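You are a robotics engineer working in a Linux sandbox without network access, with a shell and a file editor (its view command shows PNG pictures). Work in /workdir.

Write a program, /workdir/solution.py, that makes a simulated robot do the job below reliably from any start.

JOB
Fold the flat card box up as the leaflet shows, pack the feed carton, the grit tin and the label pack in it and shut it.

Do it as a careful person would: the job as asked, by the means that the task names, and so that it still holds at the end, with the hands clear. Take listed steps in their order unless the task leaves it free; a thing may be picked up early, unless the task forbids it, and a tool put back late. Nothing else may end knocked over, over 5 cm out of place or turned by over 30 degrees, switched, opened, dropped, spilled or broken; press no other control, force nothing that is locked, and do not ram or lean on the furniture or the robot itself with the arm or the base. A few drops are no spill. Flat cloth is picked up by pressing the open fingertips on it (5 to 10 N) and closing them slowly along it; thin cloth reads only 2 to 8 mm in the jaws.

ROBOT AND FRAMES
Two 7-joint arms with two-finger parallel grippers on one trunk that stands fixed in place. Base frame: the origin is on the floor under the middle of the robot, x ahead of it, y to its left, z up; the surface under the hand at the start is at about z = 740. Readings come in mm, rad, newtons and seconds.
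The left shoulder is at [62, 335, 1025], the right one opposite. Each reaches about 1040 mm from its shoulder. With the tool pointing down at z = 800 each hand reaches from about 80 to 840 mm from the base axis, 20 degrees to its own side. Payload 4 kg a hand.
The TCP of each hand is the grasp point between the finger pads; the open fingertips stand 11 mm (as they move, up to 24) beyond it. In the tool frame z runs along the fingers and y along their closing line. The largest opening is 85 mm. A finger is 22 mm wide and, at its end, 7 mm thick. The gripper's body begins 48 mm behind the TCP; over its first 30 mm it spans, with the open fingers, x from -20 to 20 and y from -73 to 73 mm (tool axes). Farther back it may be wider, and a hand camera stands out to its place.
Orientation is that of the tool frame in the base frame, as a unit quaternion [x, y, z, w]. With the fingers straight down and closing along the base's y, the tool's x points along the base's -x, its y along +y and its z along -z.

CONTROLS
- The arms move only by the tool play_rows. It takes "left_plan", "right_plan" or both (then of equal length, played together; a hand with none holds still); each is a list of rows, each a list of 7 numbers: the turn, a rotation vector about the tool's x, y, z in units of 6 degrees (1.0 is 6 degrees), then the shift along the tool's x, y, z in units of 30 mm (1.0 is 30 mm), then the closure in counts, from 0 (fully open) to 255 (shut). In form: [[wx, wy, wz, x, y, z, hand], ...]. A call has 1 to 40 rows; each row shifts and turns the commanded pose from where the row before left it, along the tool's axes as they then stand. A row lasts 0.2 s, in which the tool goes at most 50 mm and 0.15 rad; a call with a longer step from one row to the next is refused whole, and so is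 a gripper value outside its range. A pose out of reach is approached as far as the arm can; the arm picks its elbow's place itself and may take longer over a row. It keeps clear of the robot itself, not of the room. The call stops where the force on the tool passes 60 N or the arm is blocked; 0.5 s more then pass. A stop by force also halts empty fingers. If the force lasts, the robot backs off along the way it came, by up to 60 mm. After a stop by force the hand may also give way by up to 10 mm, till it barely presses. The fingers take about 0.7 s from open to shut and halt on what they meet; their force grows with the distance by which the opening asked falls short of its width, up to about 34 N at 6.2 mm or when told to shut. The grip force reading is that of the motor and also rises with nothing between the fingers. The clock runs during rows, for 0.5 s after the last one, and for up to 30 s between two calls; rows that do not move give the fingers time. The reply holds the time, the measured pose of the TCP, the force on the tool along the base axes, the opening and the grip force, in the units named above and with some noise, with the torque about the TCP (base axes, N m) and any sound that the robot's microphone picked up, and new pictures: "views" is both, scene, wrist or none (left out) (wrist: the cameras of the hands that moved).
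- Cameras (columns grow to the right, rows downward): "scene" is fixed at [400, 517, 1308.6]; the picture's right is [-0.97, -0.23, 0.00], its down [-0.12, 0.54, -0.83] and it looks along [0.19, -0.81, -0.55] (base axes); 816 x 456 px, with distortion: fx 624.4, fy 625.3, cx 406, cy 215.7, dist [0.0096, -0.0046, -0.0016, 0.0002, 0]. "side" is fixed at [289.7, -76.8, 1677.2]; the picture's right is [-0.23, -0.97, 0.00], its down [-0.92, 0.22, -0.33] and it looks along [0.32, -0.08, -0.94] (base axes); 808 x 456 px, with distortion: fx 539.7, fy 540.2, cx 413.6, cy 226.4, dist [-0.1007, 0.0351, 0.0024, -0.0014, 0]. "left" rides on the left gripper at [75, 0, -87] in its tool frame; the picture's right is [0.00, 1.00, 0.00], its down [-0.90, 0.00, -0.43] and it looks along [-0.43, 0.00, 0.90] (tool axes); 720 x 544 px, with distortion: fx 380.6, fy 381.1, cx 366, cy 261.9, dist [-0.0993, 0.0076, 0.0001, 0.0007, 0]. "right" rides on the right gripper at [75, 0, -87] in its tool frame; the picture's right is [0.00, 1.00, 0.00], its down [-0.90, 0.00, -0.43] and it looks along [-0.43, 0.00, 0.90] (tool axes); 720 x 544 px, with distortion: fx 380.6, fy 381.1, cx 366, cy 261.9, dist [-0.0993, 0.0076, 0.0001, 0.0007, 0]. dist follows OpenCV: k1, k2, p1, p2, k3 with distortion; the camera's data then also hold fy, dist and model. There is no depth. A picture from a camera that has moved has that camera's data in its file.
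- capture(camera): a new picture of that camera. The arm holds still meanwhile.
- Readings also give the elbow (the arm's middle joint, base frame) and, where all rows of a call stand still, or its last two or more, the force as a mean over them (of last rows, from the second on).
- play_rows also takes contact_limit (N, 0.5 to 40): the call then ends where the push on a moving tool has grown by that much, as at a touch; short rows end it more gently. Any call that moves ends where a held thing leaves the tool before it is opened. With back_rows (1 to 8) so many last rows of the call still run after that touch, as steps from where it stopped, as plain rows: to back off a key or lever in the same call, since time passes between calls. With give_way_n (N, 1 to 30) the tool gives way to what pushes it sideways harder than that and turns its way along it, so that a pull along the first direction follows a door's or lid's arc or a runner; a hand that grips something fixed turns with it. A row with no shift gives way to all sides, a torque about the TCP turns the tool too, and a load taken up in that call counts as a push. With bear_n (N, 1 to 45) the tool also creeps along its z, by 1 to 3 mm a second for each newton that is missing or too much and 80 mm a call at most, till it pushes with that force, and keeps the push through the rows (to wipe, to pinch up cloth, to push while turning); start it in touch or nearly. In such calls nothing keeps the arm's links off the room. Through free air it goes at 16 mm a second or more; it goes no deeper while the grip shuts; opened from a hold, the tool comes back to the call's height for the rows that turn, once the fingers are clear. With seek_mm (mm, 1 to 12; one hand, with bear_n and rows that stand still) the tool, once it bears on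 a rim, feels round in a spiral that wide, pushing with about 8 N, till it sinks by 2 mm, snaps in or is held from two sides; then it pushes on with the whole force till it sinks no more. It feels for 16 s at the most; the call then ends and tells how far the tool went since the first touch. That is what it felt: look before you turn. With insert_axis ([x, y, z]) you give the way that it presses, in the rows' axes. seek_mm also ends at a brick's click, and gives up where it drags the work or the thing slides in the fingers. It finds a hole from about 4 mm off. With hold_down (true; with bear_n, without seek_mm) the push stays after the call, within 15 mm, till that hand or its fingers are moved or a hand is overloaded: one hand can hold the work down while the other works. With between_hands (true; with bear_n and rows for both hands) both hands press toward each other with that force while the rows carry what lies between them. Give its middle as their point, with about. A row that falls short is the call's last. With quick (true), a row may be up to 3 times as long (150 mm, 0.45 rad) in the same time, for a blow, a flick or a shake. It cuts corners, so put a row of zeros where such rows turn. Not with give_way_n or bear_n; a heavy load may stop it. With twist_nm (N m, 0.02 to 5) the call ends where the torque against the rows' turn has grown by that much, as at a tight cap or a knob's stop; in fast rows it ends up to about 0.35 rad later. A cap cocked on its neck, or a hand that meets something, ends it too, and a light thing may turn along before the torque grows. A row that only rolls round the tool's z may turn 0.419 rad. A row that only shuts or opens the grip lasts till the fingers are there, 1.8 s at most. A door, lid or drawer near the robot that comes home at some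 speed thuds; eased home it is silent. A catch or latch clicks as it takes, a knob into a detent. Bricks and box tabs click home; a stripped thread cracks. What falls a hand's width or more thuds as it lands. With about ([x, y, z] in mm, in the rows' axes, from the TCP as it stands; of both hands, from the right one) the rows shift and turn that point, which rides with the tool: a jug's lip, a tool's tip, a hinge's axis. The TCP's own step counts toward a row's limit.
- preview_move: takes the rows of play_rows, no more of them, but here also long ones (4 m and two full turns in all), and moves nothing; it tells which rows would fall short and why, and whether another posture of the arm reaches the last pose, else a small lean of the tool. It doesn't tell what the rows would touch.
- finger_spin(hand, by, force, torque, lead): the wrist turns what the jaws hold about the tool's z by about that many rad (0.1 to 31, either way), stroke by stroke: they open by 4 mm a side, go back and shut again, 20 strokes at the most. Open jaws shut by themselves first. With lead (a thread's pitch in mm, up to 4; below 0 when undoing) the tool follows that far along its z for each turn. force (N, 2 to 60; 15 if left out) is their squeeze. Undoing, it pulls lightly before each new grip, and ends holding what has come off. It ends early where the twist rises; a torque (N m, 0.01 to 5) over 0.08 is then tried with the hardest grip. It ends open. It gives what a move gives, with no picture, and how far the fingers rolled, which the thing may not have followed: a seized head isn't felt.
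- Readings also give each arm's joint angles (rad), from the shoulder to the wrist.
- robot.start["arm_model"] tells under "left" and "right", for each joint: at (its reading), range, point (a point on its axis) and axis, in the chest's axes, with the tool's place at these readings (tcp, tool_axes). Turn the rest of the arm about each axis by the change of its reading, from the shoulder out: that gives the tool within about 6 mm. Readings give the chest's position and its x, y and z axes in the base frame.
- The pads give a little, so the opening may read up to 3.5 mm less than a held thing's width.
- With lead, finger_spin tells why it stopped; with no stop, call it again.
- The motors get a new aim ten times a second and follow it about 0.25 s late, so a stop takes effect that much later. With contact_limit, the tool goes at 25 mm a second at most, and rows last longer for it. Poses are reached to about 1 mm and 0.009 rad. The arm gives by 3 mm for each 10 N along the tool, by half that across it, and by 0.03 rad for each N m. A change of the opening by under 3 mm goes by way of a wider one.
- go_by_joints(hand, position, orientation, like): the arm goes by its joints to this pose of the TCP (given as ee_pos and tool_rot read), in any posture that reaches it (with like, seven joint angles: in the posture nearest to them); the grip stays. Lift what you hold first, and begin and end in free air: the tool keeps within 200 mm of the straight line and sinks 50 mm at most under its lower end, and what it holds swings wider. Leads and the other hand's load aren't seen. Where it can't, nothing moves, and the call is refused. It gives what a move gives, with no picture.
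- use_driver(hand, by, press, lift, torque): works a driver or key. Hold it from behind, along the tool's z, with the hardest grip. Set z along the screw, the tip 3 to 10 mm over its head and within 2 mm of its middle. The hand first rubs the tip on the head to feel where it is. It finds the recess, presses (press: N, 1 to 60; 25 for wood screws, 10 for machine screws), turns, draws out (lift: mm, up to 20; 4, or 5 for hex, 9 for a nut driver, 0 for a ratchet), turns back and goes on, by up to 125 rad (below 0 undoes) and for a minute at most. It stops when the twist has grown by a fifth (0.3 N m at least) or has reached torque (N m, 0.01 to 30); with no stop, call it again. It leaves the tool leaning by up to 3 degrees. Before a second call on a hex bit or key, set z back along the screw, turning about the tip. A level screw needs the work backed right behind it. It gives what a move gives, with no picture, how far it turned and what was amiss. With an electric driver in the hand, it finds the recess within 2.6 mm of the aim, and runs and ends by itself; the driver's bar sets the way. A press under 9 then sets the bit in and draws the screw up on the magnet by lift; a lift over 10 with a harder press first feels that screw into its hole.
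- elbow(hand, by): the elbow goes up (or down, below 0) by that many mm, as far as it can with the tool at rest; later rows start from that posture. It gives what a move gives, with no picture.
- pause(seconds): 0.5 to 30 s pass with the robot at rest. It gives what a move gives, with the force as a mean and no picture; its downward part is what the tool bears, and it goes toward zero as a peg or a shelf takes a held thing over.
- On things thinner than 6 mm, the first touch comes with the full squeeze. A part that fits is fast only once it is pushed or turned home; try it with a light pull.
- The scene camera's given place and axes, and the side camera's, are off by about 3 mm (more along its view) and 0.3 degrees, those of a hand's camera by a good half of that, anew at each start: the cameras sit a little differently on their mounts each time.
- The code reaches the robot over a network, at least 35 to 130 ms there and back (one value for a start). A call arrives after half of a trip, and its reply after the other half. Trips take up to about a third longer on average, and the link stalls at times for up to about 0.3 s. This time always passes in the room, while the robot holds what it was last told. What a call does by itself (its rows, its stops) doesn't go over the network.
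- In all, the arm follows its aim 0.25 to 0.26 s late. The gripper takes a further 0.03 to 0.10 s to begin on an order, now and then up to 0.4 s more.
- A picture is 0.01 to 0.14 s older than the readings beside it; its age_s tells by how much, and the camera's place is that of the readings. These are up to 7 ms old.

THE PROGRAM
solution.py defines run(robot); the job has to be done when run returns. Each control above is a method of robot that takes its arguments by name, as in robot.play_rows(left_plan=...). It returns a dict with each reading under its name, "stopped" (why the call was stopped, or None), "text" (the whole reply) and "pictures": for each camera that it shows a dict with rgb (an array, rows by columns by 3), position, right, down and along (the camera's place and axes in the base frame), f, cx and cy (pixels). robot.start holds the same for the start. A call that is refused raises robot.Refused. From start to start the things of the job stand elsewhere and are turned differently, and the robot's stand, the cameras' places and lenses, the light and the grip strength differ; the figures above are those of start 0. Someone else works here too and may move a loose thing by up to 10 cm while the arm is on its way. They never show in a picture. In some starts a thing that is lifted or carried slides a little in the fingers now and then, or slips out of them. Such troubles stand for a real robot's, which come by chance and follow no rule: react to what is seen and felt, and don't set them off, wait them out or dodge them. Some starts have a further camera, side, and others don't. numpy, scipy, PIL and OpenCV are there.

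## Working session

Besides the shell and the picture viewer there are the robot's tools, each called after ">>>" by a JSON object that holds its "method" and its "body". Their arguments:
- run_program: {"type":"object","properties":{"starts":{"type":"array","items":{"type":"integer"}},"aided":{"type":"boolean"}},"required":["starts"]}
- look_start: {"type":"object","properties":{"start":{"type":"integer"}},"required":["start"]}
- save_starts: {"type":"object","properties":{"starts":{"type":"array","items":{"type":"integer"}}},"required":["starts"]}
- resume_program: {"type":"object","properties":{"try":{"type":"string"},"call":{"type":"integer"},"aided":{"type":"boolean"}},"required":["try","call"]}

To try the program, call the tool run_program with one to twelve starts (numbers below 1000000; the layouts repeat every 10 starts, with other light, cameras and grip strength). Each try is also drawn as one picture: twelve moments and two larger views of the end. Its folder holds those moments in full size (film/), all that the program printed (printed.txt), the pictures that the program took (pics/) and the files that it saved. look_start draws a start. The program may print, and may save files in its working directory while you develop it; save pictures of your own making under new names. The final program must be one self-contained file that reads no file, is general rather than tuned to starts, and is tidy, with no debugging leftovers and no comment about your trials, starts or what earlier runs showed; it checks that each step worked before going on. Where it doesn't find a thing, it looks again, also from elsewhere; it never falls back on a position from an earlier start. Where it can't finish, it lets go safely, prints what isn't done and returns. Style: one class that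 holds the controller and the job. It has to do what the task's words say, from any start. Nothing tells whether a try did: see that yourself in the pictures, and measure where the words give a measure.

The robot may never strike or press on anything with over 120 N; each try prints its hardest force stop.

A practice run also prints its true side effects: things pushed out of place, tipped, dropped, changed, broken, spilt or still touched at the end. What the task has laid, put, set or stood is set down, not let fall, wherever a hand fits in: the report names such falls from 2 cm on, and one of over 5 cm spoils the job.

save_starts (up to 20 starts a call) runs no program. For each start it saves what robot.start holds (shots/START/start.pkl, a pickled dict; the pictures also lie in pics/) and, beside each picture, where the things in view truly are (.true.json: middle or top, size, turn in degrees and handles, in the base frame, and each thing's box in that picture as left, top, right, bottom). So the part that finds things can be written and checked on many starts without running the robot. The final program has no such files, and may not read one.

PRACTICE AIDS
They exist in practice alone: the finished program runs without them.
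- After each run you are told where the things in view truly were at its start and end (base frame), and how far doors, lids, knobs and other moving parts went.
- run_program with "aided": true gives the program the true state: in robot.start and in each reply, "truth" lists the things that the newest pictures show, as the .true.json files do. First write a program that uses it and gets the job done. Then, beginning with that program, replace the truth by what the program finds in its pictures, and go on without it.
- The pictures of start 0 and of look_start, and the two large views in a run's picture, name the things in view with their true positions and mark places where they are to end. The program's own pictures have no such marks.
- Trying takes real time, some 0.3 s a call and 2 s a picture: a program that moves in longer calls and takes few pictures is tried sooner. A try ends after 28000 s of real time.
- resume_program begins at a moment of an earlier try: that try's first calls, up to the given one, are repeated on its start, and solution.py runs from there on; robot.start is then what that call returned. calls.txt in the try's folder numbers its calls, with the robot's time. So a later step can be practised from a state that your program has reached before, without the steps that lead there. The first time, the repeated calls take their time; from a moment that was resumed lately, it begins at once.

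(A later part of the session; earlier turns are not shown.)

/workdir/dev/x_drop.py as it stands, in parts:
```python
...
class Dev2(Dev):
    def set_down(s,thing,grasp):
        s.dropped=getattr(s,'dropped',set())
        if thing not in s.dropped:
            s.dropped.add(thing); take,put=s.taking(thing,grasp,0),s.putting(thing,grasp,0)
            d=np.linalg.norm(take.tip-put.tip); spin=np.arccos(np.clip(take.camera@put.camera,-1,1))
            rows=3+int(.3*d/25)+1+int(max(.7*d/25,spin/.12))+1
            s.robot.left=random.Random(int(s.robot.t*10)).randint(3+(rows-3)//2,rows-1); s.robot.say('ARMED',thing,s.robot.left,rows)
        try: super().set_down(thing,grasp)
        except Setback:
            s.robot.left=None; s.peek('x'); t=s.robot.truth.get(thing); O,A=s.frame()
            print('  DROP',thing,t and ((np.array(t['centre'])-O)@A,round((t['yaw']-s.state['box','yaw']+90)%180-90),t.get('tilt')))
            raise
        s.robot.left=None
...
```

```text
truly, at the end (base frame, mm): flat card box middle [621.0, -17.0, 741.0], turned -180.0 degrees; feed carton middle [594.0, 10.0, 752.0], turned 179.0 degrees; flat card box inside top [621.0, -19.0, 743.0], turned -180.0 degrees; grit tin middle [660.0, 1.0, 752.0], turned 135.0 degrees; label pack middle [617.0, -48.0, 752.0], turned 0.0 degrees; flat card box wall top middle [620.0, 51.0, 791.0], turned to 79.0 degrees (shut 90.0, open 0.0); flat card box front wall middle [620.0, 55.0, 766.0], turned to 89.5 degrees (shut 90.0, open 0.0); flat card box inner wall middle [620.0, 47.0, 768.0], turned to 100.0 degrees (shut 90.0, open 0.0); flat card box lid flap middle [620.0, 43.0, 769.0], turned to 86.4 degrees (shut 90.0, open 0.0); flat card box right lid wing middle [544.0, -22.0, 771.0],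 turned to 90.2 degrees (shut 90.0, open 0.0); flat card box lid middle [621.0, -24.0, 790.0], turned to 93.3 degrees (shut 90.0, open 0.0); flat card box right side middle [539.0, -18.0, 766.0], turned to 89.6 degrees (shut 90.0, open 0.0); flat card box right back ear middle [567.0, -86.0, 766.0], turned to 89.4 degrees (shut 90.0, open 0.0); flat card box back wall middle [621.0, -90.0, 766.0], turned to 87.5 degrees (shut 90.0, open 0.0); flat card box left lid wing middle [697.0, -21.0, 771.0], turned to 91.8 degrees (shut 90.0, open 0.0); flat card box left back ear middle [675.0, -85.0, 766.0], turned to 89.4 degrees (shut 90.0, open 0.0)
truly, parts that move: flat card box right back ear turns from 90 (shut) to 0 (open) degrees: 0 at the start, -13.7 to 172 on the way, 89.4 at the end; flat card box right side turns from 90 (shut) to 0 (open) degrees: -0 at the start, -0 to 141.1 on the way, 89.6 at the end; flat card box right lid wing turns from 90 (shut) to 0 (open) degrees: 0 at the start, 0 to 157.5 on the way, 90.2 at the end; flat card box back wall turns from 90 (shut) to 0 (open) degrees: -0 at the start, -0.7 to 90.6 on the way, 87.5 at the end; flat card box right front ear turns from 90 (shut) to 0 (open) degrees: -0 at the start, -13.7 to 148.5 on the way, 89.6 at the end; flat card box inner wall turns from 90 (shut) to 0 (open) degrees: 0 at the start, 0 to 146.7 on the way, 100 at the end; flat card box lid turns from 90 (shut) to 0 (open) degrees: 0 at the start, -0.3 to 93.3 on the way, 93.3 at the end; flat card box wall top turns from 90 (shut) to 0 (open) degrees: -0 at the start, -2.1 to 81 on the way, 79 at the end
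  DROP feed carton (array([-22.5, -36.9,  21.1]), -7, 90)
Setback in packing the feed carton: INDUCED: the held thing left the tool
  at call 236
Setback in packing the feed carton: there is no room for the jaws round it
  at call 314
  DROP grit tin (array([ 121.8, -144.1,    9.1]), -50, 180)
Setback in packing the grit tin: INDUCED: the held thing left the tool
  at call 440
  DROP label pack (array([57.6, 11. , 42.1]), 33, 40)
Setback in packing the label pack: INDUCED: the held thing left the tool
  at call 486
The box is folded, packed and shut.
calls 562 t 1108.5

start 73: the program ran to its end; ended at 904 s after 430 calls; force stops 0; side effects: kit feed was dropped, not set down; kit grit was dropped, not set down; feed carton was let fall 5 cm into its place; grit tin was let fall 6 cm into its place; picture: runs/059_start73/film.png
truly, at the start (base frame, mm): flat card box middle [645.0, -249.0, 741.0], turned -176.0 degrees; feed carton middle [709.0, 132.0, 749.0], turned 33.0 degrees; flat card box inside top [645.0, -250.0, 743.0], turned -176.0 degrees; grit tin middle [650.0, 24.0, 749.0], turned 1.0 degrees; label pack middle [797.0, -161.0, 749.0], turned 92.0 degrees; flat card box right back ear middle [545.0, -351.0, 741.0], turned to 0.0 degrees (shut 90.0, open 0.0); flat card box right side middle [539.0, -255.0, 741.0], turned to -0.0 degrees (shut 90.0, open 0.0); flat card box right front ear middle [533.0, -158.0, 741.0], turned to -0.0 degrees (shut 90.0, open 0.0); flat card box right lid wing middle [562.0, -445.0, 741.0], turned to 0.0 degrees (shut 90.0, open 0.0); flat card box back wall middle [651.0, -345.0, 741.0], turned to -0.0 degrees (shut 90.0, open 0.0); flat card box lid middle [657.0, -436.0, 741.0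], turned to 0.0 degrees (shut 90.0, open 0.0); flat card box front wall middle [639.0, -153.0, 741.0], turned to -0.0 degrees (shut 90.0, open 0.0); flat card box wall top middle [637.0, -125.0, 741.0], turned to -0.0 degrees (shut 90.0, open 0.0); red tray middle [540.0, 365.0, 760.0], turned -90.0 degrees; flat card box inner wall middle [636.0, -97.0, 741.0], turned to 0.0 degrees (shut 90.0, open 0.0); flat card box lid flap middle [662.0, -522.0, 741.0], turned to 0.0 degrees (shut 90.0, open 0.0)
truly, at the end (base frame, mm): flat card box middle [535.0, -151.0, 741.0], turned -170.0 degrees; feed carton middle [503.0, -129.0, 752.0], turned 10.0 degrees; flat card box inside top [535.0, -152.0, 743.0], turned -170.0 degrees; grit tin middle [566.0, -128.0, 752.0], turned 0.0 degrees; flat card box wall top middle [523.0, -83.0, 791.0], turned to 78.5 degrees (shut 90.0, open 0.0); flat card box front wall middle [522.0, -80.0, 766.0], turned to 89.5 degrees (shut 90.0, open 0.0); flat card box inner wall middle [523.0, -87.0, 768.0], turned to 100.5 degrees (shut 90.0, open 0.0); flat card box lid flap middle [524.0, -91.0, 769.0], turned to 86.4 degrees (shut 90.0, open 0.0); flat card box right lid wing middle [460.0, -169.0, 771.0], turned to 89.8 degrees (shut 90.0, open 0.0); flat card box lid middle [536.0, -158.0, 790.0], turned to 93.3 degrees (shut 90.0, open 0.0); flat card box right side middle [454.0, -165.0, 766.0], turned to 89.4 degrees (shut 90.0, open 0.0); flat card box right back ear middle [494.0, -228.0, 766.0], turned to 89.5 degrees (shut 90.0, open 0.0); flat card box back wall middle [548.0, -222.0, 766.0], turned to 87.5 degrees (shut 90.0, open 0.0); flat card box left lid wing middle [611.0, -141.0, 771.0], turned to 91.8 degrees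 (shut 90.0, open 0.0); flat card box left side middle [615.0, -136.0, 766.0], turned to 89.4 degrees (shut 90.0, open 0.0); purple t-shirt middle [564.0, -680.0, 770.0]
truly, parts that move: flat card box right back ear turns from 90 (shut) to 0 (open) degrees: 0 at the start, -23.1 to 172 on the way, 89.5 at the end; flat card box right side turns from 90 (shut) to 0 (open) degrees: -0 at the start, -0 to 144.4 on the way, 89.4 at the end; flat card box right front ear turns from 90 (shut) to 0 (open) degrees: -0 at the start, -23.1 to 150 on the way, 89.6 at the end; flat card box right lid wing turns from 90 (shut) to 0 (open) degrees: 0 at the start, 0 to 157 on the way, 89.8 at the end; flat card box back wall turns from 90 (shut) to 0 (open) degrees: -0 at the start, -0.7 to 90.6 on the way, 87.5 at the end; flat card box lid turns from 90 (shut) to 0 (open) degrees: 0 at the start, -0.2 to 93.3 on the way, 93.3 at the end; flat card box front wall turns from 90 (shut) to 0 (open) degrees: -0 at the start, -0.2 to 91.5 on the way, 89.5 at the end; flat card box wall top turns from 90 (shut) to 0 (open) degrees: -0 at the start, -1.8 to 80.6 on the way, 78.5 at the end
  DROP feed carton (array([-13.7, -19. ,  11.8]), 1, 0)
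Setback in packing the feed carton: INDUCED: the held thing left the tool
  at call 226
  DROP grit tin (array([ 48. , -13.5,  11.8]), -11, 0)
Setback in packing the grit tin: INDUCED: the held thing left the tool
  at call 271
Setback in packing the grit tin: the fingers came down on something
  at call 314
Setback in packing the grit tin: the fingers came down on something
  at call 335
  DROP label pack (array([90.1, 35. , 59.8]), 34, 4)
Setback in packing the label pack: INDUCED: the held thing left the tool
  at call 363
The box is folded, packed and shut.
calls 430 t 904.0

start 74: the program ran to its end; ended at 1086 s after 548 calls; force stops 0; side effects: label pack was let fall 5 cm into its place; picture: runs/059_start74/film.png
truly, at the start (base frame, mm): flat card box middle [608.0, -64.0, 741.0], turned 13.0 degrees; feed carton middle [746.0, 172.0, 749.0], turned 88.0 degrees; flat card box inside top [608.0, -62.0, 743.0], turned 13.0 degrees; grit tin middle [782.0, -36.0, 749.0], turned -80.0 degrees; label pack middle [676.0, -314.0, 749.0], turned -167.0 degrees; flat card box inner wall middle [642.0, -211.0, 741.0], turned to 0.0 degrees (shut 90.0, open 0.0); flat card box lid flap middle [547.0, 203.0, 741.0], turned to 0.0 degrees (shut 90.0, open 0.0); flat card box left front ear middle [527.0, -182.0, 741.0], turned to -0.0 degrees (shut 90.0, open 0.0); flat card box lid middle [566.0, 119.0, 741.0], turned to -0.0 degrees (shut 90.0, open 0.0); flat card box wall top middle [636.0, -185.0, 741.0], turned to -0.0 degrees (shut 90.0, open 0.0); flat card box left lid wing middle [473.0, 100.0, 741.0], turned to 0.0 degrees (shut 90.0, open 0.0); flat card box front wall middle [630.0, -157.0, 741.0], turned to -0.0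 degrees (shut 90.0, open 0.0); flat card box right lid wing middle [659.0, 143.0, 741.0], turned to 0.0 degrees (shut 90.0, open 0.0); flat card box back wall middle [587.0, 30.0, 741.0], turned to -0.0 degrees (shut 90.0, open 0.0); flat card box left back ear middle [484.0, 6.0, 741.0], turned to 0.0 degrees (shut 90.0, open 0.0); flat card box left side middle [505.0, -87.0, 741.0], turned to -0.0 degrees (shut 90.0, open 0.0)
truly, at the end (base frame, mm): flat card box middle [565.0, -76.0, 741.0], turned 12.0 degrees; feed carton middle [545.0, -110.0, 752.0], turned 12.0 degrees; flat card box inside top [564.0, -75.0, 743.0], turned 12.0 degrees; grit tin middle [610.0, -88.0, 752.0], turned -104.0 degrees; label pack middle [557.0, -47.0, 756.0], turned -168.0 degrees; flat card box wall top middle [579.0, -143.0, 791.0], turned to 78.3 degrees (shut 90.0, open 0.0); flat card box left front ear middle [527.0, -154.0, 766.0], turned to 89.6 degrees (shut 90.0, open 0.0); flat card box lid flap middle [577.0, -135.0, 773.0], turned to 87.9 degrees (shut 90.0, open 0.0); flat card box front wall middle [580.0, -146.0, 766.0], turned to 89.5 degrees (shut 90.0, open 0.0); flat card box inner wall middle [578.0, -140.0, 768.0], turned to 100.7 degrees (shut 90.0, open 0.0); flat card box left lid wing middle [489.0, -89.0, 773.0], turned to 91.4 degrees (shut 90.0, open 0.0); flat card box right front ear middle [630.0, -132.0, 766.0], turned to 89.6 degrees (shut 90.0, open 0.0); flat card box lid middle [563.0, -69.0, 792.0], turned to 91.7 degrees (shut 90.0, open 0.0); flat card box left side middle [484.0, -93.0, 766.0], turned to 89.2 degrees (shut 90.0, open 0.0); flat card box left back ear middle [497.0, -21.0, 766.0], turned to 89.4 degrees (shut 90.0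, open 0.0); flat card box back wall middle [549.0, -5.0, 766.0], turned to 87.3 degrees (shut 90.0, open 0.0)
truly, parts that move: flat card box inner wall turns from 90 (shut) to 0 (open) degrees: 0 at the start, 0 to 144 on the way, 100.7 at the end; flat card box lid flap turns from 90 (shut) to 0 (open) degrees: 0 at the start, 0 to 118.4 on the way, 87.9 at the end; flat card box left front ear turns from 90 (shut) to 0 (open) degrees: -0 at the start, -14.5 to 150.3 on the way, 89.6 at the end; flat card box lid turns from 90 (shut) to 0 (open) degrees: -0 at the start, -0.3 to 91.7 on the way, 91.7 at the end; flat card box wall top turns from 90 (shut) to 0 (open) degrees: -0 at the start, -0 to 80.5 on the way, 78.3 at the end; flat card box left lid wing turns from 90 (shut) to 0 (open) degrees: 0 at the start, 0 to 159.6 on the way, 91.4 at the end; flat card box front wall turns from 90 (shut) to 0 (open) degrees: -0 at the start, -0.2 to 90.6 on the way, 89.5 at the end; flat card box right lid wing turns from 90 (shut) to 0 (open) degrees: 0 at the start, 0 to 161.8 on the way, 92.2 at the end
  DROP feed carton (array([63.6, 60.8, 59.9]), 42, 18)
Setback in packing the feed carton: INDUCED: the held thing left the tool
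  at call 230
Setback in packing the feed carton: the fingers came down on something
  at call 251
  DROP grit tin (array([29. , -3.1, 21.9]), -78, 153)
Setback in packing the grit tin: INDUCED: the held thing left the tool
  at call 296
Setback in packing the grit tin: the fingers came down on something
  at call 323
Setback in packing the grit tin: it doesn't lie at its spot
  at call 357
Setback in packing the grit tin: it doesn't lie at its spot
  at call 413
Setback in packing the grit tin: it doesn't lie at its spot
  at call 467
FAILED packing the grit tin
  DROP label pack (array([ 3.2, 32.6, 15.9]), 6, 90)
Setback in packing the label pack: INDUCED: the held thing left the tool
  at call 482
The box is folded, packed and shut.
calls 548 t 1085.6

start 75: the program ran to its end; ended at 858 s after 428 calls; force stops 0; side effects: none; picture: runs/059_start75/film.png
truly, at the start (base frame, mm): flat card box middle [512.0, -74.0, 741.0], turned -18.0 degrees; feed carton middle [727.0, 192.0, 749.0], turned 67.0 degrees; flat card box inside top [513.0, -72.0, 743.0], turned -18.0 degrees; grit tin middle [739.0, 83.0, 749.0], turned -93.0 degrees; label pack middle [630.0, -259.0, 749.0], turned -81.0 degrees; flat card box inner wall middle [464.0, -218.0, 741.0], turned to 0.0 degrees (shut 90.0, open 0.0); flat card box wall top middle [473.0, -191.0, 741.0], turned to -0.0 degrees (shut 90.0, open 0.0); flat card box front wall middle [482.0, -165.0, 741.0], turned to -0.0 degrees (shut 90.0, open 0.0); flat card box right front ear middle [582.0, -200.0, 741.0], turned to -0.0 degrees (shut 90.0, open 0.0); flat card box left front ear middle [381.0, -133.0, 741.0], turned to -0.0 degrees (shut 90.0, open 0.0); flat card box right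 side middle [613.0, -107.0, 741.0], turned to -0.0 degrees (shut 90.0, open 0.0); flat card box left lid wing middle [482.0, 137.0, 741.0], turned to 0.0 degrees (shut 90.0, open 0.0); flat card box left side middle [412.0, -40.0, 741.0], turned to -0.0 degrees (shut 90.0, open 0.0); flat card box left back ear middle [442.0, 51.0, 741.0], turned to 0.0 degrees (shut 90.0, open 0.0); flat card box lid middle [571.0, 104.0, 741.0], turned to -0.0 degrees (shut 90.0, open 0.0); flat card box back wall middle [543.0, 18.0, 741.0], turned to -0.0 degrees (shut 90.0, open 0.0)
truly, at the end (base frame, mm): flat card box middle [613.0, -184.0, 757.0], turned 84.0 degrees; feed carton middle [633.0, -214.0, 771.0], turned 83.0 degrees; flat card box inside top [611.0, -184.0, 759.0], turned 84.0 degrees; grit tin middle [581.0, -88.0, 765.0], turned -7.0 degrees; label pack middle [630.0, -260.0, 749.0], turned -81.0 degrees; flat card box left lid wing middle [415.0, -239.0, 776.0], turned to 91.1 degrees (shut 90.0, open 0.0); flat card box left back ear middle [539.0, -229.0, 785.0], turned to 91.5 degrees (shut 90.0, open 0.0); flat card box lid middle [427.0, -165.0, 751.0], turned to -0.1 degrees (shut 90.0, open 0.0); flat card box back wall middle [517.0, -174.0, 754.0], turned to -0.9 degrees (shut 90.0, open 0.0); flat card box lid flap middle [349.0, -155.0, 764.0], turned to 56.5 degrees (shut 90.0, open 0.0); flat card box left side middle [603.0, -264.0, 789.0], turned to 88.7 degrees (shut 90.0, open 0.0); flat card box right back ear middle [552.0, -122.0, 775.0], turned to 93.0 degrees (shut 90.0, open 0.0); flat card box right lid wing middle [431.0, -87.0, 763.0], turned to 91.3 degrees (shut 90.0, open 0.0); flat card box wall top middle [680.0, -187.0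, 808.0], turned to 78.8 degrees (shut 90.0, open 0.0); flat card box right side middle [621.0, -102.0, 775.0], turned to 91.6 degrees (shut 90.0, open 0.0); flat card box inner wall middle [677.0, -189.0, 785.0], turned to 100.2 degrees (shut 90.0, open 0.0)
truly, parts that move: flat card box inner wall turns from 90 (shut) to 0 (open) degrees: 0 at the start, 0 to 144 on the way, 100.2 at the end; flat card box wall top turns from 90 (shut) to 0 (open) degrees: -0 at the start, -0 to 80.6 on the way, 78.8 at the end; flat card box front wall turns from 90 (shut) to 0 (open) degrees: -0 at the start, -0.1 to 90.6 on the way, 89.5 at the end; flat card box right front ear turns from 90 (shut) to 0 (open) degrees: -0 at the start, -7.4 to 152.3 on the way, 89.6 at the end; flat card box left front ear turns from 90 (shut) to 0 (open) degrees: -0 at the start, -18 to 149.3 on the way, 89.6 at the end; flat card box right side turns from 90 (shut) to 0 (open) degrees: -0 at the start, -0 to 138.1 on the way, 91.6 at the end; flat card box left lid wing turns from 90 (shut) to 0 (open) degrees: 0 at the start, 0 to 158.8 on the way, 91.1 at the end; flat card box left side turns from 90 (shut) to 0 (open) degrees: -0 at the start, -0 to 142.5 on the way, 88.7 at the end
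  DROP feed carton (array([-8.5, 17.3, 11.8]), 9, 0)
Setback in packing the feed carton: INDUCED: the held thing left the tool
  at call 214
  DROP grit tin (array([92.9, 46.9, 24.8]), 90, 90)
Setback in packing the grit tin: INDUCED: the held thing left the tool
  at call 259
Setback in packing the grit tin: the box can't be made out
  at call 307
Setback in packing the grit tin: the box can't be made out
  at call 316
Setback in packing the grit tin: the box can't be made out
  at call 325
Setback in packing the grit tin: the box can't be made out
  at call 334
FAILED packing the grit tin
Setback in packing the label pack: the box can't be made out
  at call 343
Setback in packing the label pack: the box can't be made out
  at call 352
Setback in packing the label pack: the box can't be made out
  at call 361
Setback in packing the label pack: the box can't be made out
  at call 370
Setback in packing the label pack: the box can't be made out
  at call 379
FAILED packing the label pack
Setback in raising the lid: the box can't be made out
  at call 388
Setback in raising the lid: the box can't be made out
  at call 397
Setback in raising the lid: the box can't be made out
  at call 406
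Setback in raising the lid: the box can't be made out
  at call 415
Setback in raising the lid: the box can't be made out
  at call 424
Not done: raising the lid; shutting the lid
calls 428 t 858.4

start 76: the program ran to its end; ended at 1039 s after 519 calls; force stops 0; side effects: feed carton was let fall 5 cm into its place; picture: runs/059_start76/film.png
truly, at the start (base frame, mm): flat card box middle [601.0, 90.0, 741.0], turned 172.0 degrees; feed carton middle [792.0, 202.0, 749.0], turned -114.0 degrees; flat card box inside top [601.0, 88.0, 743.0], turned 172.0 degrees; grit tin middle [811.0, -68.0, 749.0], turned -93.0 degrees; label pack middle [732.0, -230.0, 749.0], turned -55.0 degrees; flat card box right lid wing middle [479.0, -85.0, 741.0], turned to 0.0 degrees (shut 90.0, open 0.0); flat card box right front ear middle [511.0, 202.0, 741.0], turned to -0.0 degrees (shut 90.0, open 0.0); flat card box lid flap middle [561.0, -181.0, 741.0], turned to 0.0 degrees (shut 90.0, open 0.0); flat card box lid middle [574.0, -95.0, 741.0], turned to 0.0 degrees (shut 90.0, open 0.0); flat card box right back ear middle [483.0, 11.0, 741.0], turned to 0.0 degrees (shut 90.0, open 0.0); flat card box inner wall middle [623.0, 240.0, 741.0], turned to 0.0 degrees (shut 90.0, open 0.0); flat card box wall top middle [619.0, 213.0, 741.0], turned to -0.0 degrees (shut 90.0, open 0.0); flat card box right side middle [496.0, 105.0, 741.0], turned to -0.0 degrees (shut 90.0, open 0.0); flat card box front wall middle [615.0, 185.0, 741.0], turned to -0.0 degrees (shut 90.0, open 0.0); flat card box back wall middle [587.0, -5.0, 741.0], turned to -0.0 degrees (shut 90.0, open 0.0); flat card box left lid wing middle [668.0, -112.0, 741.0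], turned to 0.0 degrees (shut 90.0, open 0.0)
truly, at the end (base frame, mm): flat card box middle [502.0, 10.0, 741.0], turned -167.0 degrees; feed carton middle [471.0, 31.0, 752.0], turned -169.0 degrees; flat card box inside top [502.0, 8.0, 743.0], turned -167.0 degrees; grit tin middle [539.0, 27.0, 752.0], turned -53.0 degrees; label pack middle [509.0, -21.0, 756.0], turned 12.0 degrees; flat card box wall top middle [487.0, 77.0, 791.0], turned to 78.0 degrees (shut 90.0, open 0.0); flat card box front wall middle [486.0, 80.0, 766.0], turned to 89.5 degrees (shut 90.0, open 0.0); flat card box lid flap middle [489.0, 69.0, 771.0], turned to 88.1 degrees (shut 90.0, open 0.0); flat card box inner wall middle [488.0, 73.0, 768.0], turned to 100.9 degrees (shut 90.0, open 0.0); flat card box right lid wing middle [429.0, -10.0, 772.0], turned to 93.4 degrees (shut 90.0, open 0.0); flat card box lid middle [503.0, 3.0, 791.0], turned to 91.6 degrees (shut 90.0, open 0.0); flat card box right side middle [422.0, -8.0, 766.0], turned to 89.3 degrees (shut 90.0, open 0.0); flat card box right back ear middle [464.0, -69.0, 766.0], turned to 89.5 degrees (shut 90.0, open 0.0); flat card box back wall middle [518.0, -61.0, 766.0], turned to 88.0 degrees (shut 90.0, open 0.0); flat card box left lid wing middle [578.0, 23.0, 772.0], turned to 89.6 degrees (shut 90.0, open 0.0); flat card box left back ear middle [570.0, -45.0, 766.0], turned to 89.4 degrees (shut 90.0, open 0.0)
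truly, parts that move: flat card box right lid wing turns from 90 (shut) to 0 (open) degrees: 0 at the start, 0 to 163.2 on the way, 93.4 at the end; flat card box right front ear turns from 90 (shut) to 0 (open) degrees: -0 at the start, -20.6 to 149.9 on the way, 89.6 at the end; flat card box lid flap turns from 90 (shut) to 0 (open) degrees: 0 at the start, 0 to 119.1 on the way, 88.1 at the end; flat card box lid turns from 90 (shut) to 0 (open) degrees: 0 at the start, -0.3 to 91.6 on the way, 91.6 at the end; flat card box right back ear turns from 90 (shut) to 0 (open) degrees: 0 at the start, -20.6 to 171.6 on the way, 89.5 at the end; flat card box inner wall turns from 90 (shut) to 0 (open) degrees: 0 at the start, 0 to 147 on the way, 100.9 at the end; flat card box wall top turns from 90 (shut) to 0 (open) degrees: -0 at the start, -0 to 80.4 on the way, 78 at the end; flat card box right side turns from 90 (shut) to 0 (open) degrees: -0 at the start, -0 to 143.4 on the way, 89.3 at the end
  DROP feed carton (array([ 10.9, -12.3,  12.1]), 4, 0)
Setback in packing the feed carton: INDUCED: the held thing left the tool
  at call 226
  DROP grit tin (array([150.9,  30.2,   9.1]), -71, 180)
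Setback in packing the grit tin: INDUCED: the held thing left the tool
  at call 270
Setback in packing the grit tin: it doesn't lie at its spot
  at call 303
Setback in packing the grit tin: the fingers came down on something
  at call 364
  DROP label pack (array([ 79.2, 113.7,  16.1]), -18, 90)
Setback in packing the label pack: INDUCED: the held thing left the tool
  at call 391
Setback in packing the label pack: the fingers came down on something
  at call 411
Setback in packing the label pack: the fingers came down on something
  at call 431
Setback in packing the label pack: the fingers came down on something
  at call 452
The box is folded, packed and shut.
calls 519 t 1038.7

start 77: the program ran to its end; ended at 796 s after 377 calls; force stops 0; side effects: none; picture: runs/059_start77/film.png
truly, at the start (base frame, mm): flat card box middle [576.0, -68.0, 741.0], turned 175.0 degrees; feed carton middle [691.0, 177.0, 749.0], turned 178.0 degrees; flat card box inside top [575.0, -70.0, 743.0], turned 175.0 degrees; grit tin middle [774.0, -88.0, 749.0], turned -1.0 degrees; label pack middle [792.0, 111.0, 749.0], turned 71.0 degrees; flat card box right back ear middle [461.0, -154.0, 741.0], turned to 0.0 degrees (shut 90.0, open 0.0); flat card box right side middle [470.0, -58.0, 741.0], turned to -0.0 degrees (shut 90.0, open 0.0); flat card box right lid wing middle [463.0, -249.0, 741.0], turned to 0.0 degrees (shut 90.0, open 0.0); flat card box back wall middle [567.0, -164.0, 741.0], turned to -0.0 degrees (shut 90.0, open 0.0); flat card box inner wall middle [590.0, 83.0, 741.0], turned to 0.0 degrees (shut 90.0, open 0.0); flat card box lid middle [558.0, -255.0, 741.0], turned to 0.0 degrees (shut 90.0, open 0.0); red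 tray middle [590.0, 415.0, 760.0], turned -90.0 degrees; flat card box right front ear middle [479.0, 39.0, 741.0], turned to -0.0 degrees (shut 90.0, open 0.0); flat card box wall top middle [587.0, 55.0, 741.0], turned to -0.0 degrees (shut 90.0, open 0.0); flat card box front wall middle [585.0, 28.0, 741.0], turned to -0.0 degrees (shut 90.0, open 0.0); flat card box lid flap middle [550.0, -341.0, 741.0], turned to 0.0 degrees (shut 90.0, open 0.0)
truly, at the end (base frame, mm): flat card box middle [549.0, -21.0, 741.0], turned -175.0 degrees; grit tin middle [590.0, 3.0, 752.0], turned 6.0 degrees; flat card box wall top middle [543.0, 47.0, 791.0], turned to 79.1 degrees (shut 90.0, open 0.0); flat card box front wall middle [543.0, 50.0, 766.0], turned to 89.5 degrees (shut 90.0, open 0.0); flat card box lid flap middle [544.0, 39.0, 771.0], turned to 87.2 degrees (shut 90.0, open 0.0); flat card box inner wall middle [543.0, 43.0, 768.0], turned to 99.9 degrees (shut 90.0, open 0.0); flat card box right lid wing middle [473.0, -32.0, 772.0], turned to 91.6 degrees (shut 90.0, open 0.0); flat card box lid middle [550.0, -28.0, 791.0], turned to 92.4 degrees (shut 90.0, open 0.0); flat card box right side middle [467.0, -28.0, 766.0], turned to 89.3 degrees (shut 90.0, open 0.0); flat card box right back ear middle [501.0, -94.0, 766.0], turned to 90.4 degrees (shut 90.0, open 0.0); flat card box back wall middle [555.0, -94.0, 766.0], turned to 87.5 degrees (shut 90.0, open 0.0); flat card box left lid wing middle [625.0, -19.0, 772.0], turned to 92.3 degrees (shut 90.0, open 0.0); flat card box left side middle [631.0, -14.0, 766.0], turned to 89.3 degrees (shut 90.0, open 0.0); red tray middle [590.0, 415.0, 760.0], turned -90.0 degrees; purple t-shirt middle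 [613.0, -630.0, 770.0]
truly, parts that move: flat card box right back ear turns from 90 (shut) to 0 (open) degrees: 0 at the start, -23.4 to 172 on the way, 90.4 at the end; flat card box right side turns from 90 (shut) to 0 (open) degrees: -0 at the start, -0 to 144.5 on the way, 89.3 at the end; flat card box right lid wing turns from 90 (shut) to 0 (open) degrees: 0 at the start, 0 to 160.6 on the way, 91.6 at the end; flat card box back wall turns from 90 (shut) to 0 (open) degrees: -0 at the start, -0.9 to 90.6 on the way, 87.5 at the end; flat card box inner wall turns from 90 (shut) to 0 (open) degrees: 0 at the start, 0 to 145.8 on the way, 99.9 at the end; flat card box lid turns from 90 (shut) to 0 (open) degrees: 0 at the start, -0.2 to 92.4 on the way, 92.4 at the end; flat card box right front ear turns from 90 (shut) to 0 (open) degrees: -0 at the start, -23.4 to 149.4 on the way, 89.6 at the end; flat card box wall top turns from 90 (shut) to 0 (open) degrees: -0 at the start, -0.6 to 80.7 on the way, 79.1 at the end
  DROP feed carton (array([  48.5, -112.6,   18. ]), 4, 90)
Setback in packing the feed carton: INDUCED: the held thing left the tool
  at call 220
  DROP grit tin (array([135. ,  29.5,   9. ]), -5, 0)
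Setback in packing the grit tin: INDUCED: the held thing left the tool
  at call 265
  DROP label pack (array([14.2, 34. , 12. ]), 3, 0)
Setback in packing the label pack: INDUCED: the held thing left the tool
  at call 310
The box is folded, packed and shut.
calls 377 t 796.4

start 78: the program ran to its end; ended at 858 s after 407 calls; force stops 0; side effects: kit feed was dropped, not set down; kit labels was dropped, not set down; feed carton was let fall 5 cm into its place; label pack was let fall 5 cm into its place; picture: runs/059_start78/film.png
truly, at the start (base frame, mm): flat card box middle [543.0, -9.0, 741.0], turned 179.0 degrees; feed carton middle [729.0, 120.0, 749.0], turned 158.0 degrees; flat card box inside top [543.0, -11.0, 743.0], turned 179.0 degrees; grit tin middle [748.0, 40.0, 749.0], turned 23.0 degrees; label pack middle [741.0, -59.0, 749.0], turned 75.0 degrees; flat card box right lid wing middle [444.0, -198.0, 741.0], turned to 0.0 degrees (shut 90.0, open 0.0); flat card box lid flap middle [539.0, -283.0, 741.0], turned to 0.0 degrees (shut 90.0, open 0.0); flat card box lid middle [540.0, -196.0, 741.0], turned to 0.0 degrees (shut 90.0, open 0.0); flat card box back wall middle [541.0, -105.0, 741.0], turned to -0.0 degrees (shut 90.0, open 0.0); flat card box right back ear middle [435.0, -103.0, 741.0], turned to 0.0 degrees (shut 90.0, open 0.0); flat card box left lid wing middle [635.0, -201.0, 741.0], turned to 0.0 degrees (shut 90.0, open 0.0); flat card box right front ear middle [438.0, 90.0, 741.0], turned to -0.0 degrees (shut 90.0, open 0.0); flat card box inner wall middle [545.0, 143.0, 741.0], turned to 0.0 degrees (shut 90.0, open 0.0); flat card box wall top middle [545.0, 115.0, 741.0],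 turned to -0.0 degrees (shut 90.0, open 0.0); flat card box front wall middle [544.0, 87.0, 741.0], turned to -0.0 degrees (shut 90.0, open 0.0); flat card box left back ear middle [647.0, -106.0, 741.0], turned to 0.0 degrees (shut 90.0, open 0.0)
truly, at the end (base frame, mm): flat card box middle [500.0, -9.0, 741.0], turned 179.0 degrees; feed carton middle [472.0, 18.0, 752.0], turned 179.0 degrees; flat card box wall top middle [501.0, 60.0, 791.0], turned to 78.5 degrees (shut 90.0, open 0.0); flat card box lid flap middle [501.0, 51.0, 774.0], turned to 88.5 degrees (shut 90.0, open 0.0); flat card box front wall middle [501.0, 63.0, 766.0], turned to 89.5 degrees (shut 90.0, open 0.0); flat card box inner wall middle [501.0, 56.0, 768.0], turned to 100.4 degrees (shut 90.0, open 0.0); flat card box right lid wing middle [424.0, -11.0, 774.0], turned to 92.2 degrees (shut 90.0, open 0.0); flat card box lid middle [500.0, -16.0, 792.0], turned to 90.9 degrees (shut 90.0, open 0.0); flat card box right side middle [419.0, -8.0, 766.0], turned to 89.5 degrees (shut 90.0, open 0.0); flat card box back wall middle [499.0, -82.0, 766.0], turned to 87.3 degrees (shut 90.0, open 0.0); flat card box left lid wing middle [577.0, -14.0, 774.0], turned to 91.7 degrees (shut 90.0, open 0.0); flat card box left side middle [582.0, -10.0, 766.0], turned to 89.0 degrees (shut 90.0, open 0.0); red tray middle [540.0, 465.0, 760.0], turned -90.0 degrees; purple t-shirt middle [564.0, -580.0, 770.0]
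truly, parts that move: flat card box right lid wing turns from 90 (shut) to 0 (open) degrees: 0 at the start, 0 to 160.7 on the way, 92.2 at the end; flat card box lid flap turns from 90 (shut) to 0 (open) degrees: 0 at the start, 0 to 118.7 on the way, 88.5 at the end; flat card box lid turns from 90 (shut) to 0 (open) degrees: 0 at the start, -0.3 to 90.9 on the way, 90.9 at the end; flat card box back wall turns from 90 (shut) to 0 (open) degrees: -0 at the start, -0.8 to 90.6 on the way, 87.3 at the end; flat card box right back ear turns from 90 (shut) to 0 (open) degrees: 0 at the start, -11.9 to 172 on the way, 89.4 at the end; flat card box left lid wing turns from 90 (shut) to 0 (open) degrees: 0 at the start, 0 to 160.1 on the way, 91.7 at the end; flat card box right front ear turns from 90 (shut) to 0 (open) degrees: -0 at the start, -12 to 153.8 on the way, 89.6 at the end; flat card box inner wall turns from 90 (shut) to 0 (open) degrees: 0 at the start, 0 to 145.5 on the way, 100.4 at the end
  DROP feed carton (array([ 13. , -33.4,  11.8]), -7, 0)
Setback in packing the feed carton: INDUCED: the held thing left the tool
  at call 218
  DROP grit tin (array([104.9, -20.7,  23.8]), 75, 83)
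Setback in packing the grit tin: INDUCED: the held thing left the tool
  at call 281
  DROP label pack (array([10.4, 29. , 11.8]), 5, 0)
Setback in packing the label pack: INDUCED: the held thing left the tool
  at call 339
The box is folded, packed and shut.
calls 407 t 857.5

start 79: the program ran to its end; ended at 1053 s after 510 calls; force stops 0; side effects: grit tin was let fall 2 cm into its place; picture: runs/059_start79/film.png
truly, at the start (base frame, mm): flat card box middle [470.0, 14.0, 741.0], turned -179.0 degrees; feed carton middle [697.0, 65.0, 749.0], turned 150.0 degrees; flat card box inside top [470.0, 12.0, 743.0], turned -179.0 degrees; grit tin middle [661.0, -39.0, 749.0], turned -87.0 degrees; label pack middle [702.0, -180.0, 749.0], turned -69.0 degrees; flat card box lid middle [474.0, -173.0, 741.0], turned to 0.0 degrees (shut 90.0, open 0.0); flat card box lid flap middle [476.0, -260.0, 741.0], turned to 0.0 degrees (shut 90.0, open 0.0); flat card box left lid wing middle [570.0, -174.0, 741.0], turned to 0.0 degrees (shut 90.0, open 0.0); flat card box inner wall middle [466.0, 165.0, 741.0], turned to 0.0 degrees (shut 90.0, open 0.0); flat card box wall top middle [467.0, 138.0, 741.0], turned to -0.0 degrees (shut 90.0, open 0.0); red tray middle [490.0, 365.0, 760.0], turned -90.0 degrees; flat card box right lid wing middle [379.0, -179.0, 741.0], turned to 0.0 degrees (shut 90.0, open 0.0); flat card box back wall middle [472.0, -83.0, 741.0], turned to -0.0 degrees (shut 90.0, open 0.0); flat card box front wall middle [467.0, 110.0, 741.0], turned to -0.0 degrees (shut 90.0, open 0.0); flat card box left back ear middle [578.0, -79.0, 741.0], turned to 0.0 degrees (shut 90.0, open 0.0); flat card box left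 front ear middle [573.0, 114.0, 741.0], turned to -0.0 degrees (shut 90.0, open 0.0)
truly, at the end (base frame, mm): flat card box middle [525.0, -47.0, 741.0], turned -179.0 degrees; feed carton middle [497.0, -18.0, 761.0], turned -179.0 degrees; flat card box inside top [525.0, -49.0, 743.0], turned -179.0 degrees; grit tin middle [619.0, -53.0, 765.0], turned -89.0 degrees; label pack middle [525.0, -76.0, 756.0], turned 0.0 degrees; flat card box wall top middle [523.0, 21.0, 791.0], turned to 78.3 degrees (shut 90.0, open 0.0); flat card box front wall middle [523.0, 25.0, 766.0], turned to 89.5 degrees (shut 90.0, open 0.0); flat card box inner wall middle [523.0, 18.0, 768.0], turned to 100.7 degrees (shut 90.0, open 0.0); flat card box lid flap middle [523.0, 13.0, 765.0], turned to 85.2 degrees (shut 90.0, open 0.0); flat card box right side middle [443.0, -49.0, 766.0], turned to 89.6 degrees (shut 90.0, open 0.0); flat card box lid middle [525.0, -54.0, 788.0], turned to 94.5 degrees (shut 90.0, open 0.0); flat card box right lid wing middle [448.0, -53.0, 769.0], turned to 91.3 degrees (shut 90.0, open 0.0); flat card box right back ear middle [472.0, -117.0, 766.0], turned to 89.8 degrees (shut 90.0, open 0.0); flat card box back wall middle [527.0, -120.0, 766.0], turned to 87.6 degrees (shut 90.0, open 0.0); flat card box left lid wing middle [601.0, -50.0, 769.0], turned to 93.7 degrees (shut 90.0, open 0.0); flat card box left side middle [607.0, -45.0, 766.0], turned to 89.6 degrees (shut 90.0, open 0.0)
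truly, parts that move: flat card box lid turns from 90 (shut) to 0 (open) degrees: 0 at the start, -0.2 to 94.5 on the way, 94.5 at the end; flat card box lid flap turns from 90 (shut) to 0 (open) degrees: 0 at the start, 0 to 116.8 on the way, 85.2 at the end; flat card box left lid wing turns from 90 (shut) to 0 (open) degrees: 0 at the start, 0 to 164.4 on the way, 93.7 at the end; flat card box inner wall turns from 90 (shut) to 0 (open) degrees: 0 at the start, 0 to 148 on the way, 100.7 at the end; flat card box wall top turns from 90 (shut) to 0 (open) degrees: -0 at the start, -2.9 to 80.4 on the way, 78.3 at the end; flat card box right lid wing turns from 90 (shut) to 0 (open) degrees: 0 at the start, 0 to 159.8 on the way, 91.3 at the end; flat card box back wall turns from 90 (shut) to 0 (open) degrees: -0 at the start, -1 to 90.6 on the way, 87.6 at the end; flat card box front wall turns from 90 (shut) to 0 (open) degrees: -0 at the start, -0.2 to 91.7 on the way, 89.5 at the end
  DROP feed carton (array([ 13.6, -30.9,  21. ]), -14, 90)
Setback in packing the feed carton: INDUCED: the held thing left the tool
  at call 233
  DROP grit tin (array([ 83.5, -10.3,  59. ]), -84, 1)
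Setback in packing the grit tin: INDUCED: the held thing left the tool
  at call 278
Setback in packing the grit tin: the jaws haven't got it
  at call 308
Setback in packing the grit tin: no hand gets round it
  at call 355
Setback in packing the grit tin: no hand gets round it
  at call 398
Setback in packing the grit tin: the jaws haven't got it
  at call 429
FAILED packing the grit tin
  DROP label pack (array([84.1, 87.2, 39. ]), -46, 71)
Setback in packing the label pack: INDUCED: the held thing left the tool
  at call 444
The box is folded, packed and shut.
calls 510 t 1052.8
```

```bash
cd /workdir && show(){ awk -v a=$2 -v b=$3 '$1>=a && $1<=b' runs/059_start$1/log.txt | grep -E "locate $4|grasp|way|pick_up|RETREAT|inhand|drag|truth|place" | sed -E 's/ +/ /g; s/\(\[[^)]*\)//; s/Grasp//; s/Setback: //' | cut -c1-170; }; echo 74; show 74 296 470 grit | head -60; echo 76; show 76 270 366 grit | head -30
```

```text
74
296 truth fl[-0. -0.1 0.9] y0 t0 fe[-25.4 -28.5 11.9] y0 t0 gr[29. -3.1 21.9] y-78 t153 la[ 63.5 -262.7 8.9] y1 t0
296 RETREAT <run_path>.INDUCED: the held thing left the tool
311 locate grit tin False q-1.00 [780.9 -36.3 0. -0.8 0. 0. ]  [223.4 -13.3 0. ]
313 grasp (hand='right', spin=15, pitch=15, roll=0)
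315 locate grit tin False q-1.00 [780.9 -36.3 0. -0.8 0. 0. ]  [222.7 -12.5 0. ]
318 locate grit tin True q0.88 [581.8 -63.2 1.1 -59.7 0. 1. ]  [22.4 2. 1.1]
318 grasp (hand='right', spin=0, pitch=25, roll=-12)
321 locate grit tin True q1.00 [589.2 -67.8 1.2 -60.3 0. 2. ]  [28.7 -4.1 1.2]
322 pick_up r tip[28.6 9. 40.8] d[-1.5 0.2 0.7] F[-0. 0.4 0.7] g62.7
323 pick_up r tip[28.2 1.6 27.3] d[-0.6 5.7 12. ] F[-2.2 -0.7 0.9] g62.7
323 RETREAT <run_path>.the fingers came down on something
338 locate grit tin False q-1.00 [589.2 -67.8 1.2 -60.3 0. 2. ]  [27.5 -5.2 1.2]
340 grasp (hand='right', spin=105, pitch=-5, roll=0)
342 locate grit tin True q0.36 [589.8 -65.3 1.6 -62.4 0. 2. ]  [28.1 -1.9 1.6]
343 pick_up r tip[31.1 -0.9 31.2] d[ 0.9 -0.3 -0.8] F[ 0.7 -0.4 0.2] g62.4
344 pick_up r tip[28.1 -1.4 4.2] d[-0. 0.5 0.1] F[-0.5 0.1 0.2] g62.6
345 pick_up r tip[28.5 -1.2 4.1] d[ 0.4 0.7 -0. ] F[0.5 0.2 1.3] g53.4
346 pick_up r tip[28.8 -1.1 3.5] d[0.8 0.8 1.3] F[-0.6 0.4 3.2] g49.0
349 inhand [0. 0. 0.]
357 locate grit tin False q-1.00 [562.2 -69.1 3. 11.8 0. 2. ]  [0. 0. 3.]
357 RETREAT <run_path>.it doesn't lie at its spot
372 locate grit tin True q0.90 [604.8 -81.3 2.2 11.9 0. 2. ]  [ 39.8 -21.6 2.2]
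374 locate grit tin False q-1.00 [562.1 -69.3 3. 11.8 0. 2. ]  [0. 0. 3.]
375 grasp None
375 grasp None
375 grasp None
375 grasp None
375 grasp None
375 grasp None
375 grasp None
375 grasp (hand='right', spin=345, pitch=15, roll=0)
375 way [ 4.7 22.5 0. ]
382 drag_clear r tip[ 38.8 -17. 21.5] d[-1.2 -0.4 16.3] F[-0.8 -0.1 0.4] g0.2 oF[0.4 1.3 1.4]
383 truth fl[-0.1 0.2 0.9] y0 t0 fe[-26.4 -28. 11.9] y0 t0 gr[ 40.3 -21.5 11.9] y63 t180 la[ 61.3 -262.9 8.9] y1 t0
386 drag_clear r tip[44.8 3.9 21. ] d[ 2.4 -0.5 3.3] F[-1.2 -1.6 5.4] g0.2 oF[ 0.1 -0. 0.4]
387 truth fl[-0.1 0.2 0.9] y0 t0 fe[-26.4 -28. 11.9] y0 t0 gr[45.6 -1.1 11.9] y62 t180 la[ 61.3 -262.9 8.9] y1 t0
388 drag_clear r tip[46.4 5.3 61.2] d[1.6 1.3 0.2] F[1.3 0.2 0.3] g0.2 oF[0.6 0.2 1.9]
389 truth fl[-0.1 0.2 0.9] y0 t0 fe[-26.4 -28. 11.9] y0 t0 gr[46.7 -0.4 11.9] y62 t180 la[ 61.3 -262.9 8.9] y1 t0
395 locate grit tin True q1.00 [607. -59.2 2. 11.7 0. 2. ]  [46.6 -0.3 2. ]
395 grasp (hand='right', spin=0, pitch=0, roll=0)
398 locate grit tin True q1.00 [606.4 -59.9 1.6 11.7 0. 2. ]  [45.8 -0.8 1.6]
399 pick_up r tip[47.4 0.3 30.9] d[ 1.6 1.1 -0.2] F[0.2 0.2 0.2] g61.5
400 pick_up r tip[47.2 -0.2 3.3] d[1.4 0.6 0.2] F[-0.6 1.2 2.3] g62.7
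401 pick_up r tip[47.2 -0.3 3.1] d[1.4 0.5 0. ] F[-0.2 0.7 0.7] g54.1
402 pick_up r tip[47.3 -0.1 2.4] d[1.4 0.7 1.2] F[-0.8 0.3 4.5] g49.2
405 inhand [0. 0. 0.]
413 locate grit tin False q-1.00 [562.1 -68.9 3. 11.8 0. 2. ]  [0. 0. 3.]
413 RETREAT <run_path>.it doesn't lie at its spot
428 locate grit tin True q0.89 [606.1 -78.7 2.1 11.4 0. 2. ]  [ 41.6 -19.2 2.1]
430 locate grit tin False q-1.00 [562.4 -69.1 3. 11.8 0. 2. ]  [0. 0. 3.]
431 grasp None
431 grasp None
431 grasp None
431 grasp None
431 grasp None
431 grasp None
431 grasp None
431 grasp (hand='right', spin=15, pitch=-5, roll=0)
431 way [ 4.7 22.5 0. ]
437 drag_clear r tip[ 41. -13.9 21.3] d[-0.5 0.4 16.2] F[-0.8 -1.2 1.5] g0.2 oF[-0.5 1.4 2.2]
76
270 truth fl[-0. 0.5 1.1] y-0 t0 fe[-25.9 -24.2 12.1] y-1 t0 gr[150.9 30.2 9.1] y-71 t180 la[150.9 305.4 9.1] y-72 t0
270 RETREAT <run_path>.INDUCED: the held thing left the tool
284 locate grit tin True q0.89 [648.4 33.3 1. -1.5 0. 2. ]  [148.4 28.6 1. ]
286 grasp (hand='left', spin=15, pitch=0, roll=0)
288 locate grit tin True q0.48 [650.9 33.2 0.8 -1.6 0. 2. ]  [151. 29.9 0.8]
289 pick_up l tip[151. 30.6 30.9] d[0. 0.7 0.6] F[0.2 0.5 0.2] g63.1
290 pick_up l tip[150.5 30.2 3. ] d[-0.5 0.3 0.7] F[0.5 0.1 0.2] g63.1
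291 pick_up l tip[150.5 29.7 3. ] d[-0.4 -0.2 0.7] F[-0.4 0.2 0.5] g54.3
292 pick_up l tip[150.5 29.7 1.2] d[-0.4 -0.2 0.8] F[ 0.8 0.2 -0.7] g49.0
295 inhand [0. 0. 0.]
303 locate grit tin True q0.71 [536.7 10.3 1. 16.5 0. 1. ]  [35. 18.5 1. ]
303 RETREAT <run_path>.it doesn't lie at its spot
317 locate grit tin True q0.92 [530.7 45.3 1.7 16. 0. 2. ]  [ 39.3 -17.1 1.7]
319 grasp None
319 grasp None
319 grasp (hand='left', spin=45, pitch=30, roll=0)
319 way [ 4.4 -14.3 0. ]
327 drag_clear l tip[ 41.9 -21.3 21.4] d[ 0.9 -0.7 16.7] F[-0.3 0. 1.4] g0.0 oF[-0.4 -0. 1.8]
328 truth fl[0.1 0.7 1.1] y-0 t0 fe[-25.7 -24. 12.1] y-1 t0 gr[ 39.9 -16.3 12.1] y-66 t180 la[150.7 305.8 9.1] y-72 t0
331 drag_clear l tip[ 45.4 -32.7 21.1] d[-0.9 4.4 3.4] F[-1.8 2.8 8.4] g0.0 oF[0.4 1.1 0.6]
332 truth fl[0.1 0.7 1.1] y-0 t0 fe[-25.7 -24. 12.1] y-1 t0 gr[ 43.4 -27.8 12.1] y-66 t180 la[150.7 305.8 9.1] y-72 t0
333 drag_clear l tip[ 44. -31.4 60.2] d[-1.4 1.4 -0.9] F[ 0.2 0.3 -0.1] g0.0 oF[-0.1 -0.4 0.7]
334 truth fl[0.1 0.7 1.1] y-0 t0 fe[-25.7 -24. 12.1] y-1 t0 gr[ 43.4 -27.8 12.1] y-66 t180 la[150.7 305.8 9.1] y-72 t0
340 locate grit tin True q1.00 [530.9 56.5 2. 15.8 0. 2. ]  [ 42.8 -27.6 2. ]
340 grasp None
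340 grasp None
340 grasp None
340 grasp None
340 grasp None
340 grasp None
```

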